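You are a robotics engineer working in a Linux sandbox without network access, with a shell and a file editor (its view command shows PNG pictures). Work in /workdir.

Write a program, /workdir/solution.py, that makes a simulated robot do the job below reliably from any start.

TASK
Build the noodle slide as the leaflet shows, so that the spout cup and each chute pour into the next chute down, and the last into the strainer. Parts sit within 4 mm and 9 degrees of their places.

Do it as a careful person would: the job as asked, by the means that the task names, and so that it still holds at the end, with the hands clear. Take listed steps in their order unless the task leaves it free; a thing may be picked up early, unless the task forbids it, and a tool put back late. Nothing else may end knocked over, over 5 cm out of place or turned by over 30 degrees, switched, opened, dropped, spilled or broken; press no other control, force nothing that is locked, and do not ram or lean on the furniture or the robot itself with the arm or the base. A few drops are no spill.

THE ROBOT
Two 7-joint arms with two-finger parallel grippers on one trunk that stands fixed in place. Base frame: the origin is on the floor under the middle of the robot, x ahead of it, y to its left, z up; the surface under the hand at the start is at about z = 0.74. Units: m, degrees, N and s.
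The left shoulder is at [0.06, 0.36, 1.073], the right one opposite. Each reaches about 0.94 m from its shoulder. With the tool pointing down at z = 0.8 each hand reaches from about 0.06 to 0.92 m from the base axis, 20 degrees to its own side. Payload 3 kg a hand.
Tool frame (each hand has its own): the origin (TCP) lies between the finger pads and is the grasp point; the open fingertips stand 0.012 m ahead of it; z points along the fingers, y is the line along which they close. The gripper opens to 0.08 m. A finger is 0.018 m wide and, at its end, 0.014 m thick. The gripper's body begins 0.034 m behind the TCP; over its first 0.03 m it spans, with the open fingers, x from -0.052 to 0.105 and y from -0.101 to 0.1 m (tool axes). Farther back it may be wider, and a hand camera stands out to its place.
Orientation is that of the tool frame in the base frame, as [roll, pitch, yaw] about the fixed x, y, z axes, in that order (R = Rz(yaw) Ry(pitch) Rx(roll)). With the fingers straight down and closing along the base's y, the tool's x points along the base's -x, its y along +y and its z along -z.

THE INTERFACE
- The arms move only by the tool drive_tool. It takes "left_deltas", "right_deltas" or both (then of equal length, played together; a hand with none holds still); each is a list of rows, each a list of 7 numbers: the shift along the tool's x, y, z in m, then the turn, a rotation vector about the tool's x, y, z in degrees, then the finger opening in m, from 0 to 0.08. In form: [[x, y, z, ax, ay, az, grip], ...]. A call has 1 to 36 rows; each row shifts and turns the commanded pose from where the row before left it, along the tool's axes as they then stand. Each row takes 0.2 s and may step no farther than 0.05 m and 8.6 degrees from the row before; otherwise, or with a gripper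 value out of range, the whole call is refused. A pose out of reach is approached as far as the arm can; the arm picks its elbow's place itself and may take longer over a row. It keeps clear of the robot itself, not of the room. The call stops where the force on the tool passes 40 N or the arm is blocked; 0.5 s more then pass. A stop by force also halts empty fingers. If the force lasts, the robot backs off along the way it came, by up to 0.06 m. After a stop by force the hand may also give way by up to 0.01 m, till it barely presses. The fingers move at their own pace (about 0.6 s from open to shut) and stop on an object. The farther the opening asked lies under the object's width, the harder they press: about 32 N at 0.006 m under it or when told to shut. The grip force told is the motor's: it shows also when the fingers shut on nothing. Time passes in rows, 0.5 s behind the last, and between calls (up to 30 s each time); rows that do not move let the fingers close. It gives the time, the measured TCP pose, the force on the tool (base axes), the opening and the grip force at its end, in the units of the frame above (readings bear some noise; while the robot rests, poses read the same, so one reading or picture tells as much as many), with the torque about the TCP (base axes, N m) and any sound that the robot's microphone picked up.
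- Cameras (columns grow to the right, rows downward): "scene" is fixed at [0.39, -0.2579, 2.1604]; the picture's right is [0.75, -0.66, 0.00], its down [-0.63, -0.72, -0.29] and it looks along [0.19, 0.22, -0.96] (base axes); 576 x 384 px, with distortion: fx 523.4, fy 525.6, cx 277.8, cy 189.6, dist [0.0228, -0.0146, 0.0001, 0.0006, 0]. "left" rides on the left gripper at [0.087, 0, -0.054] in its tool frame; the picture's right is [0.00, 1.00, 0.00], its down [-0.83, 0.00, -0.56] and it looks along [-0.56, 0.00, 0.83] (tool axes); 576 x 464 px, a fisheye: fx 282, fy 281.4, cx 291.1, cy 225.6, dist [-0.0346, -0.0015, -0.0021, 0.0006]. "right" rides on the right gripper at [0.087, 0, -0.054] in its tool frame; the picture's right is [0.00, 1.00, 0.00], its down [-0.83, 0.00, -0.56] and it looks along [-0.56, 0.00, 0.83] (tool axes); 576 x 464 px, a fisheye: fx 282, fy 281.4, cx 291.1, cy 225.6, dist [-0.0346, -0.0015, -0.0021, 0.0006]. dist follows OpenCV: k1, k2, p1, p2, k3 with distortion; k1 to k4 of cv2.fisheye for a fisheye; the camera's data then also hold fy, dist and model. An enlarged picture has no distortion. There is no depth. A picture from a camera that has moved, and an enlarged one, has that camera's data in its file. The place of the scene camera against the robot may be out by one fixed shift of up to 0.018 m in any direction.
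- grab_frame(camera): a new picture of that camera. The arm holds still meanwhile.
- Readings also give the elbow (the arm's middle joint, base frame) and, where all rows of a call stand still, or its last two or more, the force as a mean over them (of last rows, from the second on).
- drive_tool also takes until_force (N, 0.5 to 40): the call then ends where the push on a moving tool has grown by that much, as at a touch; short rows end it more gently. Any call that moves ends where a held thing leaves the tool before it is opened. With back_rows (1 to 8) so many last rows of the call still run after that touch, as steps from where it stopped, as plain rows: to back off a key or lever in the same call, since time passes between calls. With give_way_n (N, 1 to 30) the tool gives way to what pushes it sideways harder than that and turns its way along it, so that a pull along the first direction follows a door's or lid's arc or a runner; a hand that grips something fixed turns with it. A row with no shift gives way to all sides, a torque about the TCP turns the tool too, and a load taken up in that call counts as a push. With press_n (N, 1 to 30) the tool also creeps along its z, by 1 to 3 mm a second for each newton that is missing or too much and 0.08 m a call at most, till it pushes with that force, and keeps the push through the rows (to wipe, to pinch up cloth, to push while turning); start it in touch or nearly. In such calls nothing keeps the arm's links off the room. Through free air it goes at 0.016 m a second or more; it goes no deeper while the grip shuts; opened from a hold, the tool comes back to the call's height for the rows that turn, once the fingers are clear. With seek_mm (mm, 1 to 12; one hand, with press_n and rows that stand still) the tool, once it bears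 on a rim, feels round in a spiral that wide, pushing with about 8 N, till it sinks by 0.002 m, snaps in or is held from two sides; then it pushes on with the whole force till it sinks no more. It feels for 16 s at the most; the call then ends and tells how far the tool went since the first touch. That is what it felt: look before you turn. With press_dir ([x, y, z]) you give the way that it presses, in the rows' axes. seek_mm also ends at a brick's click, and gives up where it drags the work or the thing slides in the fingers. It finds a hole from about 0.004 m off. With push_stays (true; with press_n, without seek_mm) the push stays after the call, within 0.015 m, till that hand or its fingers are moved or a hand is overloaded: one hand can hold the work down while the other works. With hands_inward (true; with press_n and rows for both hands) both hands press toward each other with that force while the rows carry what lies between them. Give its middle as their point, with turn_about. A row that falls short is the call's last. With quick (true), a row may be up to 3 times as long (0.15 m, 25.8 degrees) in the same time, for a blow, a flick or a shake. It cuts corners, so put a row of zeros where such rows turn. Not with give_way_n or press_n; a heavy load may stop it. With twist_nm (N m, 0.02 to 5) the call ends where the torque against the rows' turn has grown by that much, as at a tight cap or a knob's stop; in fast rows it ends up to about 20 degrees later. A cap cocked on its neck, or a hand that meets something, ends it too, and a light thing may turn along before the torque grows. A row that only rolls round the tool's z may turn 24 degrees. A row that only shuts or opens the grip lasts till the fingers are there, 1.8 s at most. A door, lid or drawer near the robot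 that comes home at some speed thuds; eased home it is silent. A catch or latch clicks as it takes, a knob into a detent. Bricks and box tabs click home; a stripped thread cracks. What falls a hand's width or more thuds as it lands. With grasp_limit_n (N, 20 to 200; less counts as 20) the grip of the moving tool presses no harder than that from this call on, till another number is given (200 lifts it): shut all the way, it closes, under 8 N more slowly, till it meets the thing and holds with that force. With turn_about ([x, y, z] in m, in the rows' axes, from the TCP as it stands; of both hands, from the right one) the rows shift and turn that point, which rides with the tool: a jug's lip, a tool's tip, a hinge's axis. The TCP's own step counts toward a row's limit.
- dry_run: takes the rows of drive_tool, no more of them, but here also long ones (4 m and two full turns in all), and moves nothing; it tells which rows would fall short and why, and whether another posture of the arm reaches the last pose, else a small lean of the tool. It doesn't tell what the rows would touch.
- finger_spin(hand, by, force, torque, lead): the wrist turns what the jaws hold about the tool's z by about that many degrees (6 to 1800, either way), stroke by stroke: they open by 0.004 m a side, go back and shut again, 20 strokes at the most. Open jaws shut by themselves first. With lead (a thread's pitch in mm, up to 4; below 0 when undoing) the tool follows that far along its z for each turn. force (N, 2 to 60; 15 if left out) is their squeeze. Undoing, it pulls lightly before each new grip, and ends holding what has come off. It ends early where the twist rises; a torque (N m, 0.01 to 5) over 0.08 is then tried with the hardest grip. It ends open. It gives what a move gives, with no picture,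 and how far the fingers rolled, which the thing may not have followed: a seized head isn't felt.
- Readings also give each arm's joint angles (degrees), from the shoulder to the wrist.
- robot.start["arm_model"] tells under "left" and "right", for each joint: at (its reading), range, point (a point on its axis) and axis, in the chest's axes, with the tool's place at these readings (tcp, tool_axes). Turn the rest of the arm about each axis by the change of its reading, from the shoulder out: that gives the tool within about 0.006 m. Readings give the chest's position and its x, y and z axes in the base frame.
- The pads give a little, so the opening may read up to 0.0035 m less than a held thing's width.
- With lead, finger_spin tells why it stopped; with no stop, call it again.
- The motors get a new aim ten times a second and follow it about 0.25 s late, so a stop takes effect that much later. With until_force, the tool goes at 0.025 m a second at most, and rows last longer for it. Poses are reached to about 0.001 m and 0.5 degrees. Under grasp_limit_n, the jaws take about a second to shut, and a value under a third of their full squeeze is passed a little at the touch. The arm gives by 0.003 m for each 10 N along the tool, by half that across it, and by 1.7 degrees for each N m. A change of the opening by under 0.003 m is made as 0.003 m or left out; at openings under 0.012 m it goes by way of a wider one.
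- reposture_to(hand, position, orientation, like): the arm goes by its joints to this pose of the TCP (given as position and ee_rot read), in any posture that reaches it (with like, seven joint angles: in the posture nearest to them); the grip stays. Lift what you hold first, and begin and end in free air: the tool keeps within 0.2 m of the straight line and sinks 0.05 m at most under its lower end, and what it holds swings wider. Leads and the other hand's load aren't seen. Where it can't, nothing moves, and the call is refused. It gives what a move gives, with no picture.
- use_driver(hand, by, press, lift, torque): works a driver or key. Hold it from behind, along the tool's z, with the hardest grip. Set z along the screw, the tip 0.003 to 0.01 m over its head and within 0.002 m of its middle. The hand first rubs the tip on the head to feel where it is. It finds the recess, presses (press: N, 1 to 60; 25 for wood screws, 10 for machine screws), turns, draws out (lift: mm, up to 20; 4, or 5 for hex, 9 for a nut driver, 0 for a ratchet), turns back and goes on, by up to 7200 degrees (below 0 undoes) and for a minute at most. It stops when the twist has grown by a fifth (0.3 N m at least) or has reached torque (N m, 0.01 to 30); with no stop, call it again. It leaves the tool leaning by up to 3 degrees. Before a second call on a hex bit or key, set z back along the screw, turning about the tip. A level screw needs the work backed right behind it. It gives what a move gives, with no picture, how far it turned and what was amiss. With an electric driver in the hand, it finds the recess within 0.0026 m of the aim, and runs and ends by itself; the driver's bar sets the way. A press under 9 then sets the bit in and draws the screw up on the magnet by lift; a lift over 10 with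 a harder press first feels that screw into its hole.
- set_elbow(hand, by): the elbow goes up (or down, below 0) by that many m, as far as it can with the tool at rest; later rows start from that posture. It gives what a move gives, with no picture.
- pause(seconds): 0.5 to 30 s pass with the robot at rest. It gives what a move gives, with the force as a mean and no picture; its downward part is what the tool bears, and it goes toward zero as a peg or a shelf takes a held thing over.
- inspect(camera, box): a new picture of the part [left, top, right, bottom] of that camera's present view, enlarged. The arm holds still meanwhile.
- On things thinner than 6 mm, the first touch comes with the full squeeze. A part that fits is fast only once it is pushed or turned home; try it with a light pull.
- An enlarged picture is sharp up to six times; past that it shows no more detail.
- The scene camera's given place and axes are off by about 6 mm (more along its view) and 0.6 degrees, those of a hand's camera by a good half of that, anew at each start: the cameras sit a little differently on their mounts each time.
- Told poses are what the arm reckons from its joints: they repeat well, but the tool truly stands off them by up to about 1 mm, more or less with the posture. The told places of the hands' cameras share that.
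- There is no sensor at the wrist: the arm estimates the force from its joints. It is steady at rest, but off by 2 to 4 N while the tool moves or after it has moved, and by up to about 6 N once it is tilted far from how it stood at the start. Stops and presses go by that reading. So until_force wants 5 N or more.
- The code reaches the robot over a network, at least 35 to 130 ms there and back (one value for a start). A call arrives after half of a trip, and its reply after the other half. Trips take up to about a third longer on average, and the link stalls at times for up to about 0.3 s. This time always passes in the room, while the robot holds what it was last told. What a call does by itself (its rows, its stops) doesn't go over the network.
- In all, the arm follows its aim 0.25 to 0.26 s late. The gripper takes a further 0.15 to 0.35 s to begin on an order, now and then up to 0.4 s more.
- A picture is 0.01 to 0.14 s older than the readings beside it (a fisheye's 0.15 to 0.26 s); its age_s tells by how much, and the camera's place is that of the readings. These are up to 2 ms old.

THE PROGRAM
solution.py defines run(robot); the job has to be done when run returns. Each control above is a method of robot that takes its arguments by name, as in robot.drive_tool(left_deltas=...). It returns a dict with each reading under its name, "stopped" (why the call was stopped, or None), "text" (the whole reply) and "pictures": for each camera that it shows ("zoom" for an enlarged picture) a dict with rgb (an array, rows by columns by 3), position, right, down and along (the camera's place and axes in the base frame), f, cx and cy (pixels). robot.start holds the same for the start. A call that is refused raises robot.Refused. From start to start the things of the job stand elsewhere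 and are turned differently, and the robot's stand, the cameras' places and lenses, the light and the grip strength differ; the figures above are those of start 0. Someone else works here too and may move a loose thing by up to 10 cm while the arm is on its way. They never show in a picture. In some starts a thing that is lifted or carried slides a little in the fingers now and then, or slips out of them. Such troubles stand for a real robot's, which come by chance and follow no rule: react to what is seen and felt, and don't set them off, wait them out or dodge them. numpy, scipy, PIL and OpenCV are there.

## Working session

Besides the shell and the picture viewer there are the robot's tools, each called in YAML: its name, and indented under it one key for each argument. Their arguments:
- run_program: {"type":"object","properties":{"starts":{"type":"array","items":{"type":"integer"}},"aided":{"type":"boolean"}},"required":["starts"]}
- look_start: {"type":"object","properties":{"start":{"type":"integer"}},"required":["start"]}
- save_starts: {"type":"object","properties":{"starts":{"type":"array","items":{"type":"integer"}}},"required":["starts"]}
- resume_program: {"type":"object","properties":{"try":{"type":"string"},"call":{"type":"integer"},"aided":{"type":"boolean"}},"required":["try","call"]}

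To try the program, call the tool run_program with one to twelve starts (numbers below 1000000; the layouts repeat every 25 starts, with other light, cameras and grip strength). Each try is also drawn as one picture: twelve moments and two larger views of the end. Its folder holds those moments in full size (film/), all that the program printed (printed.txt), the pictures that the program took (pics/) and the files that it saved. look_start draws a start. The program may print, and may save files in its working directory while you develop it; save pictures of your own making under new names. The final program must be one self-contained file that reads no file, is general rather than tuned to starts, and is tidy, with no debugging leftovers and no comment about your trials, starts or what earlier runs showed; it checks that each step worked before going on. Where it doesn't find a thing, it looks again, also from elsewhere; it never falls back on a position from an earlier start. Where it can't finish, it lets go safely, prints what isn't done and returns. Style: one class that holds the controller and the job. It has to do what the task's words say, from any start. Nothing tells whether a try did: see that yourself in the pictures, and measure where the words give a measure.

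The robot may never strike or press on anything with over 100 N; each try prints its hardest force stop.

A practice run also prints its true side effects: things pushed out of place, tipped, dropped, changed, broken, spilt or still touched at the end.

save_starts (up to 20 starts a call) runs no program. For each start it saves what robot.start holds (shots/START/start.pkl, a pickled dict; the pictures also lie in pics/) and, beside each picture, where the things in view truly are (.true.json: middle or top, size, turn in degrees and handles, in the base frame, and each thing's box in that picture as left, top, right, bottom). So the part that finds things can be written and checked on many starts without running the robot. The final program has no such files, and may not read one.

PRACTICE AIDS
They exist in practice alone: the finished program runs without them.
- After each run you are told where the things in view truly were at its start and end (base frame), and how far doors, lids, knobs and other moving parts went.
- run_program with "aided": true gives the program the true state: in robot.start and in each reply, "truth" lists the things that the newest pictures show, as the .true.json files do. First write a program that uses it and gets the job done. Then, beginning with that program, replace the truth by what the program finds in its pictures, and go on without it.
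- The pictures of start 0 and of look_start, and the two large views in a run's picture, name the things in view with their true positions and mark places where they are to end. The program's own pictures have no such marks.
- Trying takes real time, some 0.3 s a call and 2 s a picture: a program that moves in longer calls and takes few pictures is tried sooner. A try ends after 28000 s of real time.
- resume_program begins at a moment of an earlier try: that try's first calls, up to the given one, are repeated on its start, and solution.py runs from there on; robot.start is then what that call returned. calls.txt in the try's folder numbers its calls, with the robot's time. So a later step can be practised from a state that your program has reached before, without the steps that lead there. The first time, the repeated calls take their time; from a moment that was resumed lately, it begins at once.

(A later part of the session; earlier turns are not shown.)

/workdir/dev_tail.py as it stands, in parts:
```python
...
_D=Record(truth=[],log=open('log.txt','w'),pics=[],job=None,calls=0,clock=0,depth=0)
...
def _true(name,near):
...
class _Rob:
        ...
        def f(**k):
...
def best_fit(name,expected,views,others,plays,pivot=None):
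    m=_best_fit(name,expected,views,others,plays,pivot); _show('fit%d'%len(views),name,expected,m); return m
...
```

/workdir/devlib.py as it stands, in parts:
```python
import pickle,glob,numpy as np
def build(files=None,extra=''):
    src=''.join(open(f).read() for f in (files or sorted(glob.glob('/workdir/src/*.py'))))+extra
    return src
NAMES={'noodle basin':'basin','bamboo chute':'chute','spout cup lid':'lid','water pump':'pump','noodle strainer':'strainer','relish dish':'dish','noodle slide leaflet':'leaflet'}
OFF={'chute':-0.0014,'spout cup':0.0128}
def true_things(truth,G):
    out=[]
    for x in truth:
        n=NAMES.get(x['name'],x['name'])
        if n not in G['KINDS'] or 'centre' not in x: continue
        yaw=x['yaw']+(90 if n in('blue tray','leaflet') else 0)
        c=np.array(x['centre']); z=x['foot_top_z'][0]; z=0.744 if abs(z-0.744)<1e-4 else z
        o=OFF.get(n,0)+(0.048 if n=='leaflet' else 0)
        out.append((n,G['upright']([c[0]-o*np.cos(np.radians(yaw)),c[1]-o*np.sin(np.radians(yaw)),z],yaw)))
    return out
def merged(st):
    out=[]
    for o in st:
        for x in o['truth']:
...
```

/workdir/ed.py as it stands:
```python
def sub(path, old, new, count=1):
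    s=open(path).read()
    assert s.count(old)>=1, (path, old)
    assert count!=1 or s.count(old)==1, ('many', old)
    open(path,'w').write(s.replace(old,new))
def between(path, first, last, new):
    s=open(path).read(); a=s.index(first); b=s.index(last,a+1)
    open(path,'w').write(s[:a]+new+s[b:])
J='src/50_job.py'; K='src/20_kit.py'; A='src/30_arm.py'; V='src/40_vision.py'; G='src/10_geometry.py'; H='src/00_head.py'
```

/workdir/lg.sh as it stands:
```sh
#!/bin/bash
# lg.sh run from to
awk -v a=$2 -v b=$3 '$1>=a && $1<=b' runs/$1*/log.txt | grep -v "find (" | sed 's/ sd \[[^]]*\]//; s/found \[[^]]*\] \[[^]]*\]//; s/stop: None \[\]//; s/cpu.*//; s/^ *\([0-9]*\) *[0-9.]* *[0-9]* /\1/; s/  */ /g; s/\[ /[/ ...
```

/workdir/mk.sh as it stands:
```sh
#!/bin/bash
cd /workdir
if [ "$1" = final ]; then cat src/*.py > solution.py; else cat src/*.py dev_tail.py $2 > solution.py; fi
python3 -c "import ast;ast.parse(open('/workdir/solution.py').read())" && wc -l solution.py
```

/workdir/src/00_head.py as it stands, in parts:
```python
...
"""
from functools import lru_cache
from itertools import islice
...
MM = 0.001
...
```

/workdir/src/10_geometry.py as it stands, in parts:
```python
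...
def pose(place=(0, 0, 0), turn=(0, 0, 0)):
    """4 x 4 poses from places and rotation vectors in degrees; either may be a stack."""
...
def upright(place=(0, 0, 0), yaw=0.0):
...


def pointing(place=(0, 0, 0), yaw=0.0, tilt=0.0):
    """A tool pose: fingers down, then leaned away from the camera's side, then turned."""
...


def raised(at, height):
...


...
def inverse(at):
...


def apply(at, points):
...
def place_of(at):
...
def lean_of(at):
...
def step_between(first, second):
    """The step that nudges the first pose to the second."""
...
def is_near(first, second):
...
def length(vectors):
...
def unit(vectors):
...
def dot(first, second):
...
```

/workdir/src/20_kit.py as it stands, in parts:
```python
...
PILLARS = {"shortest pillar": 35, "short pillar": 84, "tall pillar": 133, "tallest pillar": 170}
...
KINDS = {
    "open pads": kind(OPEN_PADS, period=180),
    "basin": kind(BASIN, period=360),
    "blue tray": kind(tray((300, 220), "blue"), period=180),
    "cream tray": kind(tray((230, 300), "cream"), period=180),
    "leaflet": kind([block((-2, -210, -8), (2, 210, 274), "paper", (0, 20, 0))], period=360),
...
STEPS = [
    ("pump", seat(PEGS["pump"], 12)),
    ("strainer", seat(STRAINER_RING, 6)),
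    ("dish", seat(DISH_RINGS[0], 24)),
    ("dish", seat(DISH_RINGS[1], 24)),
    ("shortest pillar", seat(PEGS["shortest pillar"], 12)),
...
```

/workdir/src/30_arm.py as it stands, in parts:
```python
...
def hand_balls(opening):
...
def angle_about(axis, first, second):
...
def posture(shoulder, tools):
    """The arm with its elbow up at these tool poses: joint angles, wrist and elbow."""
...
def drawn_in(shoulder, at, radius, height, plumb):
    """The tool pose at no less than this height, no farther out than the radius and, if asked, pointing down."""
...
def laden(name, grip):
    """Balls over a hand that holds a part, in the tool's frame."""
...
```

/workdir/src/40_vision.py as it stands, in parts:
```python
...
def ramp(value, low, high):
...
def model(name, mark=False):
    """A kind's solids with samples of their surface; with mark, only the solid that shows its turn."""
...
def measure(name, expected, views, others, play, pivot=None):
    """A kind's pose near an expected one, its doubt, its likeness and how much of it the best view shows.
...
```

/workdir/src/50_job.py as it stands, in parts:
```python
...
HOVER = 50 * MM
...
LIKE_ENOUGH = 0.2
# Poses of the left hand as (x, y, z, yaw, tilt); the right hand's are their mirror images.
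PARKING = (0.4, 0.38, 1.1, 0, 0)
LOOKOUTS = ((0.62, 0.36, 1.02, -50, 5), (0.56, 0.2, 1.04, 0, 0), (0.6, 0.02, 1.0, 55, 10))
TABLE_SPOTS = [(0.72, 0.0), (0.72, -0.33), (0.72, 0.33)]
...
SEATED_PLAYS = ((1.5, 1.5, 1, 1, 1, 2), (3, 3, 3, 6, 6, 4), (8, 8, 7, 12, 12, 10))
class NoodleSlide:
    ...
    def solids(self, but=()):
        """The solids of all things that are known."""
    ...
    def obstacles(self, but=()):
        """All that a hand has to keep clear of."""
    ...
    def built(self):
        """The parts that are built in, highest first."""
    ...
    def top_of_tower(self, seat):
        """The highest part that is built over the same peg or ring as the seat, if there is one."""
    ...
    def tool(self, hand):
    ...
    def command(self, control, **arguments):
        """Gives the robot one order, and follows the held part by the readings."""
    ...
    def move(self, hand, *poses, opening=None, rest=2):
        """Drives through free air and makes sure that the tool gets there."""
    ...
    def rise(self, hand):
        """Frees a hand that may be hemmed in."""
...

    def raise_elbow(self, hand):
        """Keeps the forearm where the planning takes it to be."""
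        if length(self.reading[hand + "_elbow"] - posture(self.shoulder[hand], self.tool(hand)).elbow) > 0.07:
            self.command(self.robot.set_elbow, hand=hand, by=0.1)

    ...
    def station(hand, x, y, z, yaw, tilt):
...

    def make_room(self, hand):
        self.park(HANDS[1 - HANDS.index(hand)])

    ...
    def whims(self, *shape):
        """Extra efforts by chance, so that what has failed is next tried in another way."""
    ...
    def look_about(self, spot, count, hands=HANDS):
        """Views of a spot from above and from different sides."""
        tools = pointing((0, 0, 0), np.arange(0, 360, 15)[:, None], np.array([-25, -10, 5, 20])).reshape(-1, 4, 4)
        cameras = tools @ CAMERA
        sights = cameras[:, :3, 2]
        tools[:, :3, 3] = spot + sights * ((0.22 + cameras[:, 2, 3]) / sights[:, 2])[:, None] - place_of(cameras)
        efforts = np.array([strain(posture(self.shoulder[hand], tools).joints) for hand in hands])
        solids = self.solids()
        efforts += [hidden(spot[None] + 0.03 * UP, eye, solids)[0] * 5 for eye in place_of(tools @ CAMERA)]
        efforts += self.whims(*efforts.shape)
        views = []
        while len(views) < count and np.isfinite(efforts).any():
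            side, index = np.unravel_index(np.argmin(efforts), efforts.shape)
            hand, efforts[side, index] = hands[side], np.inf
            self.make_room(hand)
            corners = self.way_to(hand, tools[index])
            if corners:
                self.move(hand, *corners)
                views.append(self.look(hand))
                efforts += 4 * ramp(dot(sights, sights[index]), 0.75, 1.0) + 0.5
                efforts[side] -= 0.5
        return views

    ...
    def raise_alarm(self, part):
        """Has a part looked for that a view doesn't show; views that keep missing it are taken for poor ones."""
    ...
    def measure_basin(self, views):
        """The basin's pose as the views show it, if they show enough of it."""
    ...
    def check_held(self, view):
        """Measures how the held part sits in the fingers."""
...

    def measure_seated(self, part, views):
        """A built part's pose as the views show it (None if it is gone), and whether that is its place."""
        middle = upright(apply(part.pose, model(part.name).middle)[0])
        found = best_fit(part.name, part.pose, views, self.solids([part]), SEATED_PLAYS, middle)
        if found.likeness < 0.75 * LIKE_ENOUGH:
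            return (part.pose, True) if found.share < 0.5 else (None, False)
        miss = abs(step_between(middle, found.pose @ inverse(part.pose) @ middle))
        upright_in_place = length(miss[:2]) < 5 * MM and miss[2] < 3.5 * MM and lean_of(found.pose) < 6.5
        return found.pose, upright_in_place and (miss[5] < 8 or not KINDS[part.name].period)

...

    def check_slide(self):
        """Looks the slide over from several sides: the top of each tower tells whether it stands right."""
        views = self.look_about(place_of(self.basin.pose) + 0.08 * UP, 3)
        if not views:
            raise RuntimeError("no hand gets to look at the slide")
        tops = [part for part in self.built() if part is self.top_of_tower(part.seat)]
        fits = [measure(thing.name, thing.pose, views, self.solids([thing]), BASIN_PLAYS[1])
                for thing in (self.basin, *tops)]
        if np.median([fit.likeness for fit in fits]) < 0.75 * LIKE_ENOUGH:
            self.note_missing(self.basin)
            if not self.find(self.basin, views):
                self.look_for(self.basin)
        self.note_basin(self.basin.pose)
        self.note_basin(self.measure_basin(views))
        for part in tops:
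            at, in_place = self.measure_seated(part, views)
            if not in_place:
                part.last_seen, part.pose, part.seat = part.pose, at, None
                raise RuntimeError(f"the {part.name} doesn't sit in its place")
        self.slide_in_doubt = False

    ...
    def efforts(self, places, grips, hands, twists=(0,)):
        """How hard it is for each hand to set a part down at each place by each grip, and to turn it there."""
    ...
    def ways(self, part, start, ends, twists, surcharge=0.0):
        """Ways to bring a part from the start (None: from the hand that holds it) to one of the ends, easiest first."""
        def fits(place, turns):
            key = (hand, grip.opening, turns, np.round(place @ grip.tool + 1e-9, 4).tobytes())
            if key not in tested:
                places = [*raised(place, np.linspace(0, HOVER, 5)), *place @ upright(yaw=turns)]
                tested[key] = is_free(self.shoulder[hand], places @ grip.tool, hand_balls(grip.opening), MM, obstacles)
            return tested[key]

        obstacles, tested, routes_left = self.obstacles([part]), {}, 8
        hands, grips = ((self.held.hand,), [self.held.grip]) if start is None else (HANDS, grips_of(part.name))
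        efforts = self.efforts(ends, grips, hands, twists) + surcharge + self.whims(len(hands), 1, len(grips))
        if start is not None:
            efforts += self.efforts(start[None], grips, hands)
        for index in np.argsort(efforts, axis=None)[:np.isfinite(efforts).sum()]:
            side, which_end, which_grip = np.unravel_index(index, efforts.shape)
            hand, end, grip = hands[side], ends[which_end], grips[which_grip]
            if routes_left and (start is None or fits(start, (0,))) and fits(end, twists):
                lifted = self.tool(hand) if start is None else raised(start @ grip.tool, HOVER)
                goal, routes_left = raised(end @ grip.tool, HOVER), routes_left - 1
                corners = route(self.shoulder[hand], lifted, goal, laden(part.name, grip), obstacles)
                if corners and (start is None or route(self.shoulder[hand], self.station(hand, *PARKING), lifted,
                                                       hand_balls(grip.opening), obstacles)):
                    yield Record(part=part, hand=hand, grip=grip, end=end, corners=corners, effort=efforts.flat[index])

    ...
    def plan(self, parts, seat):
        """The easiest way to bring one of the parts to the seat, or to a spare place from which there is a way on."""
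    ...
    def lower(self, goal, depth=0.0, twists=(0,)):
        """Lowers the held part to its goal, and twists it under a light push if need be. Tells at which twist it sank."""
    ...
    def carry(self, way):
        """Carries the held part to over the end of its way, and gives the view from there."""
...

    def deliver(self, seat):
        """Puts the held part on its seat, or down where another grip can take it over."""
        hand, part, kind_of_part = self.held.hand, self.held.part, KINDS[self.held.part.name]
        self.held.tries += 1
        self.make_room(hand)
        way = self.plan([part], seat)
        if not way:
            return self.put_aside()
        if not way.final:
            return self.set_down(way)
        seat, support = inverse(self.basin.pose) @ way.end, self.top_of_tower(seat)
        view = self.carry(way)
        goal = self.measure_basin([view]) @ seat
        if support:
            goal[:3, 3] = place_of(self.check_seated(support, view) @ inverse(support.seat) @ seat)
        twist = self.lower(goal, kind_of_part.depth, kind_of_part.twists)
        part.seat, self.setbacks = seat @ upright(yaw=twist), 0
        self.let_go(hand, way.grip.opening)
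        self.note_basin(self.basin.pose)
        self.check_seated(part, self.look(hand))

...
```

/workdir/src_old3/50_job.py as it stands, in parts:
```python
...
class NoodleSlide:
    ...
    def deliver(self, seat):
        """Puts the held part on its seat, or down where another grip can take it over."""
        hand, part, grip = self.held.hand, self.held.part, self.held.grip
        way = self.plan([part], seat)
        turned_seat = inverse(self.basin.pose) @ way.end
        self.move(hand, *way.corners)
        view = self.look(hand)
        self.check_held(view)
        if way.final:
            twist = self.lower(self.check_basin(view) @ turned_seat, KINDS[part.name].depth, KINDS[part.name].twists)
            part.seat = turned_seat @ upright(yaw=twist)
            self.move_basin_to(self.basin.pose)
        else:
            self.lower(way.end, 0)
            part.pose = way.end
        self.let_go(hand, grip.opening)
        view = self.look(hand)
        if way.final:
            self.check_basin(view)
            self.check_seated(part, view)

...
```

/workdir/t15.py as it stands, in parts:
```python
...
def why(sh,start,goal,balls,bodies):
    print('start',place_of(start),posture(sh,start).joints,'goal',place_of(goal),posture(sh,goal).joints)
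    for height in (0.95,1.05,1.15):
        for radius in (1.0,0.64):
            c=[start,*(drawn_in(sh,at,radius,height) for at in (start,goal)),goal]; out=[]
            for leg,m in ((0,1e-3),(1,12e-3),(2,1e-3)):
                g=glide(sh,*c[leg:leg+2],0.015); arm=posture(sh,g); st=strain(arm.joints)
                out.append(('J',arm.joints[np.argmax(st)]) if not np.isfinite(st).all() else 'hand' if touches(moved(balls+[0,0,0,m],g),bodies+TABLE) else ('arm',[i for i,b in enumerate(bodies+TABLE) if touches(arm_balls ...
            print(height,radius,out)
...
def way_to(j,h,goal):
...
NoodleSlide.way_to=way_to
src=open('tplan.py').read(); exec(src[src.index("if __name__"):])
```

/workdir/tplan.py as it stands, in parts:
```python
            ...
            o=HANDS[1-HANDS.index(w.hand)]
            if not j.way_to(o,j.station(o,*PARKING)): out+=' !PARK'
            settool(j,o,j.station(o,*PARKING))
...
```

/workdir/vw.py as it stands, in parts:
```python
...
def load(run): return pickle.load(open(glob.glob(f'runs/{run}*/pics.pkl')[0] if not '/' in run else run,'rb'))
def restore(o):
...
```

```bash
cd /workdir && cat > t22.py <<'E'
from t5 import *
import glob
def swivel(st,h):
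    R=st['reading']; at=pose(R[h+'_position']); at[:3,:3]=Rotation.from_euler('xyz',R[h+'_ee_rot'],degrees=True).as_matrix()
    m=posture(st['shoulder'][h],at); ax=unit(m.wrist-st['shoulder'][h]); f=lambda e:(e-m.wrist)-dot(e-m.wrist,ax)*ax
    return angle_about(ax,f(m.elbow),f(np.array(R[h+'_elbow']))),length(m.elbow-R[h+'_elbow']),R[h+'_joint angles'],R[h+'_position'],R[h+'_elbow']
allsw=[]
for r in sorted(glob.glob('runs/02[13]_start*')):
    P=load(r[5:]); prev=None; out=[]
    for i,o in enumerate(P):
        s=swivel(pickle.loads(o['state']),'left')
        if s[3][0]<0.42 and prev and prev[3][0]>0.45 and i>8: out.append('%.0f>%.0f(j7 %.0f,y%.0f)'%(prev[0],s[0],prev[2][6],s[4][1]*100))
        if s[3][0]>0.45: allsw.append((s[0],s[1],s[4][1]))
        prev=s
    print(r[5:],' '.join(out))
a=np.array(allsw); print(np.percentile(a[:,0],[1,10,25,50,75,90,99]),np.percentile(a[:,1]*100,[25,50,75,90,99]),np.percentile(a[:,2],[90,99,100]))
E
python3 t22.py; ./lg.sh 023_start11 150 156 200 | grep -i "drive\|plan"
```

```text
021_start10 -23>6(j7 -42,y32)
021_start11 -18>2(j7 -46,y34) -17>-2(j7 -121,y36) -1>-6(j7 28,y38) -17>5(j7 -141,y33) -30>18(j7 -108,y26) -29>19(j7 -123,y25)
021_start12 -0>-6(j7 14,y39) 9>-17(j7 50,y45)
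021_start18 -19>22(j7 -62,y24) 2>-14(j7 -114,y43)
021_start21 -12>3(j7 -67,y34) -9>4(j7 -73,y33)
021_start3 
021_start6 -21>25(j7 -30,y22)
021_start7 -13>6(j7 -113,y32) -4>1(j7 -69,y35) -13>15(j7 -123,y27) -3>3(j7 -130,y34)
023_start11 -18>2(j7 -46,y34) -12>-8(j7 -139,y40)
023_start15 -16>6(j7 -38,y32) -15>1(j7 -117,y35)
023_start17 -12>4(j7 -72,y33)
023_start20 -12>10(j7 -68,y30) -18>10(j7 -62,y30) -9>-2(j7 -152,y37)
023_start22 -19>1(j7 -44,y34) 12>-14(j7 -5,y43) -9>-6(j7 -62,y39) -3>-7(j7 -59,y39)
023_start3 -8>4(j7 -36,y33)
023_start4 -20>5(j7 -38,y32) -3>-5(j7 -58,y38)
023_start6 -21>24(j7 -30,y23) -5>-13(j7 -52,y42)
[-29.   -17.43 -12.03  -5.03   0.8    5.83  14.27] [0.79 2.15 3.55 4.9  6.66] [0.37 0.42 0.45]
155 plan chute left final=True effort 4.3 tilt -30 open 64/46 along 0 
156 drive left 2 {'uf': 8} [760.9 309.7 1029.8] F [-1.9 0.6 0.6] w 0.0638 
156 plan chute left final=True effort 3.8 tilt -30 open 64/46 along 0 
```

```bash
cd /workdir && cat > t23.py <<'E'
from t5 import *
src=open('t15.py').read(); exec(src[src.index('def why'):src.index('old=')].replace('drawn_in(sh,at,radius,height)','drawn_in(sh,at,radius,height,False)'))
P=load('023_start11'); j,v=restore(P[42]); j.reading=dict(j.reading)
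ch=[p for p in j.parts if p.pose is None][0]; ch.pose=upright((0.6804,0.205,0.744),2)
print(j.reading['left_joint angles'],posture(j.shoulder['left'],j.tool('left')).joints)
w=j.plan([ch],STEPS[9][1]); goal=raised(ch.pose@w.grip.tool,HOVER)
print(j.way_to('left',goal) is not None)
why(j.shoulder['left'],j.tool('left'),goal,hand_balls(j.opening['left']),j.obstacles())
print(j.way_to('left',j.station('left',*PARKING)) is not None)
E
python3 t23.py
```

```text
[-8.8, 28.2, 15.7, 96.3, -14.5, 47.9, -151.5] [   4.76   27.29    0.     96.55   -4.64   47.04 -157.34]
False
start [0.76 0.31 0.98] [   4.76   27.29    0.     96.55   -4.64   47.04 -157.34] goal [0.68 0.2  0.84] [  9.69  37.22   0.    99.65 -23.35  14.81 -42.23]
0.95 1.0 ['ok', 'ok', ('J', array([  10.11,   19.07,    0.  ,  122.96,  -35.42,   10.42, -121.08]))]
0.95 0.64 ['ok', 'ok', ('J', array([  10.11,   19.07,    0.  ,  122.96,  -35.42,   10.42, -121.08]))]
1.05 1.0 ['ok', 'ok', ('J', array([  10.21,   18.87,    0.  ,  123.14,  -35.57,   10.48, -121.97]))]
1.05 0.64 ['ok', 'ok', ('J', array([  10.21,   18.87,    0.  ,  123.14,  -35.57,   10.48, -121.97]))]
1.15 1.0 ['ok', 'ok', ('J', array([  10.62,   18.13,    0.  ,  123.72,  -35.82,   10.75, -125.13]))]
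1.15 0.64 ['ok', 'ok', ('J', array([  10.62,   18.13,    0.  ,  123.72,  -35.82,   10.75, -125.13]))]
True
```

```bash
cd /workdir && ./lg.sh 023_start22 168 194 200 | grep -v "PIC"; grep -h "DJ" runs/023_*/log.txt | cut -c1-300
```

```text
169 fit1 tall pillar like 0.51 share 1.00 step [2.2 -0.6 0.3 -0.1 -0.5 -0.1] err [-0.7 0.2 0.3] yaw 0.1 lean 0.5/0
169 deliver ==== open 4 
169 plan chute left final=True effort 0.9 tilt 20 open 64/46 along 0 
171 exam chute like 0.32 share 1.00 step [0.5 -0.6 0.1 -0. 0. -0.2] err [0.2 0.3 -0.] yaw -0.5 lean 0.1/0
172 drive left 4 {'uf': 7} [668.4 239.8 787.4] F [-0.4 2.6 1.7] w 0.0643 
174 fetch w 44.9 err [-0.1 -0. -1.3] yaw -0.5 lean 0.4/0 
174 plan chute left final=True effort 0.3 tilt 20 open 64/46 along 0 
176 fit1 chute like 0.20 share 0.79 step [0.9 0.2 0.8 0.2 -0.7 -0.1] err [0.5 -0.6 -0.3] yaw -0.1 lean 1.0/0
176 fit1 basin like 0.16 share 0.32 step [-1.2 -0.7 -0.2 -0. -0. -0.3] err [0.3 0.8 -0.2] yaw -0.2 lean 0.0/0
176 fit1 tall pillar like 0.33 share 0.59 step [1. 0.7 -2. 2.3 -0.1 -0.] err [-0. 1.9 -2.] yaw 0.1 lean 2.3/0
178 drive left 1 {'uf': 6} [700.9 -119.8 944.] F [0.5 2.9 1.4] w 0.0449 stop: force [] 
179 drive left 2 {'press_n': 7} [700.7 -119.7 943.9] F [0.4 1.2 5.2] w 0.0449 
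180 drive left 2 {'press_n': 7} [701.2 -119.7 943.8] F [0.8 1.4 6.4] w 0.0449 
181 drive left 2 {'press_n': 7} [700.8 -120.1 943.8] F [0.2 2.6 6.1] w 0.0449 
182 lower RAISES ("the chute didn't sink into its place")
182 deliver RAISES ("the chute didn't sink into its place")
188 drive right 16 {} [469.4 -283.9 1039.7] F [-0.8 -0.2 -0.4] w 0.0637 ('DJ', array([52. , -17.1, -54.9, -1.4, -56.7, 5.2, 40.9]), [59.9, -44.8, -54.9, 155.0, -36.4, 42.2, -11.2])
189 fit3 basin like 0.22 share 0.42 step [-0.7 -0.2 0.9 -0. 0. -0.] err [0.8 0.3 0.9] yaw 0.1 lean 0.0/0
189 fit3 chute like 0.55 share 1.00 step [-1. 0.6 -0.3 0.2 -0.1 -0.2] err [0.9 -0.3 -0.3] yaw -0.1 lean 0.2/0
189 fit3 chute like 0.46 share 0.95 step [-0.9 -1.6 0.3 -1. -0.1 0.4] err [1.3 0.2 0.3] yaw 0.5 lean 1.0/0
189 fit3 dish like 0.56 share 1.00 step [0.8 0.6 0.5 -0.5 0.2 -0.] err [1.2 -0.1 0.5] yaw 0.0 lean 0.6/0
189 fit3 dish like 0.54 share 0.96 step [0.2 -0.3 0.3 0.1 -0. 0.] err [1.2 0. 0.3] yaw 0.0 lean 0.1/0
189 fit3 tall pillar like 0.55 share 1.00 step [-0.8 0.2 1.5 -0.3 0.3 0.3] err [1. -0.2 1.5] yaw 0.3 lean 0.4/0
189 fit3 pump like 0.45 share 1.00 step [0.1 -0. 0.4 0.1 -0.1 0.1] err [0.6 0.4 0.4] yaw -22.8 lean 0.1/0
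189 fit3 strainer like 0.53 share 0.94 step [-0.7 -1.1 0.9 -0.1 0.2 0.4] err [0.7 -0.1 0.9] yaw 0.0 lean 0.3/0
189 check_slide 
190 plan chute left final=True effort 0.6 tilt 19 open 64/46 along -0 
192 fit1 chute like 0.31 share 0.74 step [2.8 0.8 0.8 1.2 -4.4 -0.2] err [-0.2 0.1 6.5] yaw -0.3 lean 4.6/4
192 fit1 basin like 0.13 share 0.31 step [-0.3 -0.6 -0. -0. -0. 0.] err [0.3 0.6 -0.] yaw 0.1 lean 0.0/0
192 fit1 tall pillar like 0.28 share 0.48 step [1.3 0.4 0. 0.1 -0.3 -0.] err [-0.2 0.1 0.] yaw 0.1 lean 0.3/0
194 drive left 1 {'uf': 6} [700.5 -124. 928.6] F [1.2 0.6 2.] w 0.0449 stop: force [] 
194 lower twist 0 gap 0.3 err [0.1 0.5 0.] yaw 0.1 lean 0.0/0 
  50  115.9   282    drive right 2 {'press_n': 7} [682.5  28.9 804.3] F [ 1.1 -2.9 -0.4] w 0.0441 stop: None [] ('DJ', array([  8.3,  -3.8, -16.6,  16.3, -61.4, -18. , -54. ]), [39.1, 50.9, -16.6, 89.8, -92.5, -4.4, -72.7])
  51  117.3   286    drive right 4 {'press_n': 7} [682.2  28.9 798.2] F [ 1.8 -2.6  1.7] w 0.0441 stop: None [] ('DJ', array([  8.3,  -3.4, -16.8,  15.2, -63. , -17.5, -51.7]), [39.3, 51.9, -16.8, 88.5, -95.8, -4.4, -69.0])
  52  119.3   290   drive right 5 {} [681.7  29.3 847.8] F [ 0.8 -1.1  1.5] w 0.0623 stop: None [] ('DJ', array([  5.7,  -5.3, -12. ,  19.8, -54.8, -16.7, -63.2]), [35.9, 44.1, -12.0, 96.4, -80.7, -1.7, -88.3])
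 188  396.4   875   drive right 16 {} [ 469.4 -283.9 1039.7] F [-0.8 -0.2 -0.4] w 0.0637 stop: None [] ('DJ', array([ 52. , -17.1, -54.9,  -1.4, -56.7,   5.2,  40.9]), [59.9, -44.8, -54.9, 155.0, -36.4, 42.2, -11.2])
 236  484.4  1068   drive right 14 {} [ 697.8 -227.6 1039.6] F [-0.3 -0.4  1.4] w 0.0332 stop: None [] ('DJ', array([ 38. ,   6.9, -45.7,  -1. ,  20.3,   3.9, -12.2]), [48.5, 27.4, -45.7, 94.1, 25.5, 70.2, -123.6])
 199  397.7   895   drive right 12 {} [ 523.5 -279.1 1039.5] F [-0.2  0.8 -0.3] w 0.0331 stop: None [] ('DJ', array([ 65.9, -21.6, -65.4,  -0.2, -52. ,   0.7,  37.8]), [72.2, -37.5, -65.4, 144.5, -27.2, 42.1, -33.3])
  37  115.7   337   drive right 14 {} [ 728.4 -169.9  845.6] F [ 1.1 -1.1 -1.9] w 0.044 stop: None [] ('DJ', array([-37.8,   7.9,  39.3,  10.9, -59.1, -21. ,  50. ]), [-19.6, 45.6, 39.3, 113.9, 23.2, -5.1, -65.0])
  88  208.0   543   drive left 25 {} [770.4  -6.4 852. ] F [0.3 0.  1.8] w 0.011 stop: None [] ('DJ', array([-25.2,  10.9,  48. ,  -3.1, -49.2,  12. ,  16.5]), [3.2, 69.4, 48.0, 58.7, -57.5, 64.6, -116.8])
```

```bash
cd /workdir && cat > t24.py <<'E'
from t5 import *
import glob
rows=[]
for r in sorted(glob.glob('runs/02[13]_start*')):
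    P=load(r[5:])
    for i,o in enumerate(P):
        st=pickle.loads(o['state']); h=st['held']
        if not h or h.hand!=o['cam'] or h.part.name not in('chute','spout cup','lid'): continue
        j,v=restore(o); _D.truth=o['truth']; h=j.held
        tops=[p for p in j.built() if p is j.top_of_tower(p.seat) and length((place_of(p.pose)-place_of(h.part.pose))[:2])<0.02]
        if not tops: continue
        sup=tops[0]; j.check_held(v); t=_true(sup.name,sup.pose)
        if not t or t[2].get('tilt',0)>1: continue
        top=np.array([0,0,PILLARS.get(sup.name,55)*MM]); true=apply(t[1],top)[0]
        th=_true(h.part.name,h.part.pose); eh=(place_of(h.part.pose)-place_of(th[1]))[:2] if th and th[2].get('tilt',0)<2 else np.zeros(2)
        mid=upright(apply(sup.pose,model(sup.name).middle)[0])
        F=[measure(sup.name,sup.pose,[v],j.solids([sup]),p,mid) for p in SEATED_PLAYS]
        e=[length((apply(a,top)[0]-true)[:2]-eh)*1000 for a in [sup.pose]+[f.pose for f in F]]
        L=[f.likeness for f in F]; rows.append(e+L)
        if max(e[:2])>2.2 or max(L[1:])>1.15*L[0]: print(r[5:],i,sup.name,np.array(e),np.array(L),flush=True)
a=np.array(rows); print(len(a),'stored/firm/mid/loose',np.percentile(a[:,:4],[50,90,100],axis=0))
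E
python3 t24.py
```

```text
Traceback (most recent call last):
  File "/workdir/t24.py", line 9, in <module>
    j,v=restore(o); _D.truth=o['truth']; h=j.held
                    ^^
NameError: name '_D' is not defined
```

```bash
cd /workdir && sed -i '1a from t5 import _D,_true,_err' t24.py && python3 t24.py
```

```text
021_start11 54 tallest pillar [4.2  0.8  0.95 0.72] [0.47 0.41 0.48]
021_start11 57 spout cup [4.52 1.06 1.08 0.85] [0.37 0.37 0.36]
021_start11 60 tallest pillar [3.78 0.8  0.9  0.69] [0.51 0.5  0.5 ]
021_start12 37 short pillar [2.87 2.87 2.87 2.87] [0.04 0.04 0.04]
021_start12 53 tallest pillar [2.61 2.22 2.38 2.69] [0.56 0.57 0.59]
021_start18 46 tallest pillar [2.29 2.29 2.29 2.29] [0.04 0.04 0.02]
021_start18 49 spout cup [2.56 1.04 0.77 0.61] [0.55 0.57 0.57]
021_start7 51 tallest pillar [2.44 2.59 2.82 2.89] [0.55 0.58 0.59]
021_start7 54 spout cup [2.91 0.58 1.3  7.92] [0.33 0.31 0.2 ]
021_start7 60 tallest pillar [4.2  0.85 0.81 0.61] [0.66 0.67 0.65]
021_start7 69 spout cup [2.71 1.02 1.15 0.78] [0.57 0.53 0.55]
023_start15 40 tall pillar [2.64 2.64 2.64 2.64] [0.04 0.04 0.04]
023_start22 42 tall pillar [0.73 0.9  5.32 3.41] [0.25 0.33 0.33]
023_start22 52 tallest pillar [2.25 1.53 1.72 1.4 ] [0.59 0.59 0.6 ]
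023_start6 46 tallest pillar [ 0.85  0.85  0.85 46.75] [0.04 0.04 0.09]
68 stored/firm/mid/loose [[ 1.13  0.88  0.98  1.05]
 [ 2.66  1.69  2.47  8.05]
 [ 4.52  2.87  5.32 46.75]]
```

```bash
cd /workdir && python3 - <<'E'
from ed import *
sub(J,'''PARKING = (0.4, 0.38, 1.1, 0, 0)
''','''PARKING, PORCH = (0.4, 0.38, 1.1, 0, 0), (0.58, 0.24, 1.1, 0, 0)
''')
between(J,'    def raise_elbow(','    def make_room(','''    def raise_elbow(self, hand, tolerance=0.045):
        """Keeps the forearm where the planning takes it to be."""
        if length(self.reading[hand + "_elbow"] - posture(self.shoulder[hand], self.tool(hand)).elbow) > tolerance:
            self.command(self.robot.set_elbow, hand=hand, by=0.1)

    @staticmethod
    def station(hand, x, y, z, yaw, tilt):
        side = 1 if hand == "left" else -1
        return pointing((x, side * y, z), side * yaw, tilt)

    def is_parked(self, hand):
        return is_near(self.tool(hand), self.station(hand, *PARKING))

    def way_to(self, hand, goal):
        """Corners of a free way for the tool, if there is one. It may lead by the porch, and from parking it does."""
        holding = self.held and self.held.hand == hand
        balls = laden(self.held.part.name, self.held.grip) if holding else hand_balls(self.opening[hand])
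        way = partial(route, self.shoulder[hand], balls=balls, bodies=self.obstacles())
        direct, porch = not self.is_parked(hand) and way(self.tool(hand), goal), self.station(hand, *PORCH)
        if direct:
            return direct
        legs = [way(self.tool(hand), porch), way(porch, goal)]
        return all(legs) and legs[0] + legs[1]

    def go(self, hand, goal):
        corners = self.way_to(hand, goal)
        if not corners:
            self.rise(hand)
            raise RuntimeError(f"the {hand} hand has no free way")
        self.move(hand, *corners)

    def park(self, hand):
        """Folds an arm away. Its elbow is set upright at the porch first, or it could swing out against the wall."""
        if not self.is_parked(hand):
            self.go(hand, self.station(hand, *PORCH))
            self.raise_elbow(hand, 0.02)
            self.move(hand, self.station(hand, *PARKING))

''')
sub(H,'from functools import lru_cache','from functools import lru_cache, partial')
sub(J,'self.station(hand, *PARKING), lifted,','self.station(hand, *PORCH), lifted,')
sub(J,'''        efforts += self.whims(*efforts.shape)
''','''        efforts += 3 * ramp(tools[:, 0, 3], PORCH[0], PORCH[0] - 0.1) + self.whims(*efforts.shape)
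''')
between(J,'    def measure_seated(','    def check_slide(','''    def measure_seated(self, part, views, plays=SEATED_PLAYS):
        """A built part as the views show it: whether it shows at all, and whether it may be taken to sit right."""
        middle = upright(apply(part.pose, model(part.name).middle)[0])
        found = best_fit(part.name, part.pose, views, self.solids([part]), plays, middle)
        miss = abs(step_between(middle, found.pose @ inverse(part.pose) @ middle))
        in_place = length(miss[:2]) < 5 * MM and miss[2] < 3.5 * MM and lean_of(found.pose) < 6.5
        in_line = miss[5] < 8 or not KINDS[part.name].period
        shown = found.likeness > 0.75 * LIKE_ENOUGH
        return Record(pose=found.pose, shown=shown, sits_right=in_place and in_line if shown else found.share < 0.5)

    def check_seated(self, part, view):
        """Makes sure that a built part sits in its place."""
        if not self.measure_seated(part, [view]).sits_right:
            self.raise_alarm(part)

''')
sub(J,'''            at, in_place = self.measure_seated(part, views)
            if not in_place:
                part.last_seen, part.pose, part.seat = part.pose, at, None
''','''            found = self.measure_seated(part, views)
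            if not found.sits_right:
                part.last_seen, part.pose, part.seat = part.pose, found.pose if found.shown else None, None
''')
sub(J,'''        seat, support = inverse(self.basin.pose) @ way.end, self.top_of_tower(seat)
        view = self.carry(way)
        goal = self.measure_basin([view]) @ seat
        if support:
            goal[:3, 3] = place_of(self.check_seated(support, view) @ inverse(support.seat) @ seat)
        twist = self.lower(goal, kind_of_part.depth, kind_of_part.twists)
''','''        seat = inverse(self.basin.pose) @ way.end
        twist = self.lower(self.aim(seat, self.carry(way)), kind_of_part.depth, kind_of_part.twists)
''')
sub(J,'''    def deliver(self, seat):''','''    def aim(self, seat, view):
        """Where a seat is, by the basin and by the part that it lies on, which each try allows more play."""
        goal, support = self.measure_basin([view]) @ seat, self.top_of_tower(seat)
        if support:
            self.check_seated(support, view)
            found = self.measure_seated(support, [view], SEATED_PLAYS[:self.held.tries])
            if found.shown and found.sits_right:
                goal[:3, 3] = place_of(found.pose @ inverse(support.seat) @ seat)
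        return goal

    def deliver(self, seat):''')
sub('tplan.py',"if not j.way_to(o,j.station(o,*PARKING)): out+=' !PARK'","if not j.is_parked(o) and not j.way_to(o,j.station(o,*PORCH)): out+=' !PARK'")
E
./mk.sh; (python3 tplan.py 0 1 2 3 4 5 6 7 8 9 10 11 12 > r1.txt & python3 tplan.py 13 14 15 16 17 18 19 20 21 22 23 24 > r2.txt; wait; cat r1.txt r2.txt | grep "!\|NONE\|CLEAR\|None\|rror")
```

```text
1705 solution.py
```

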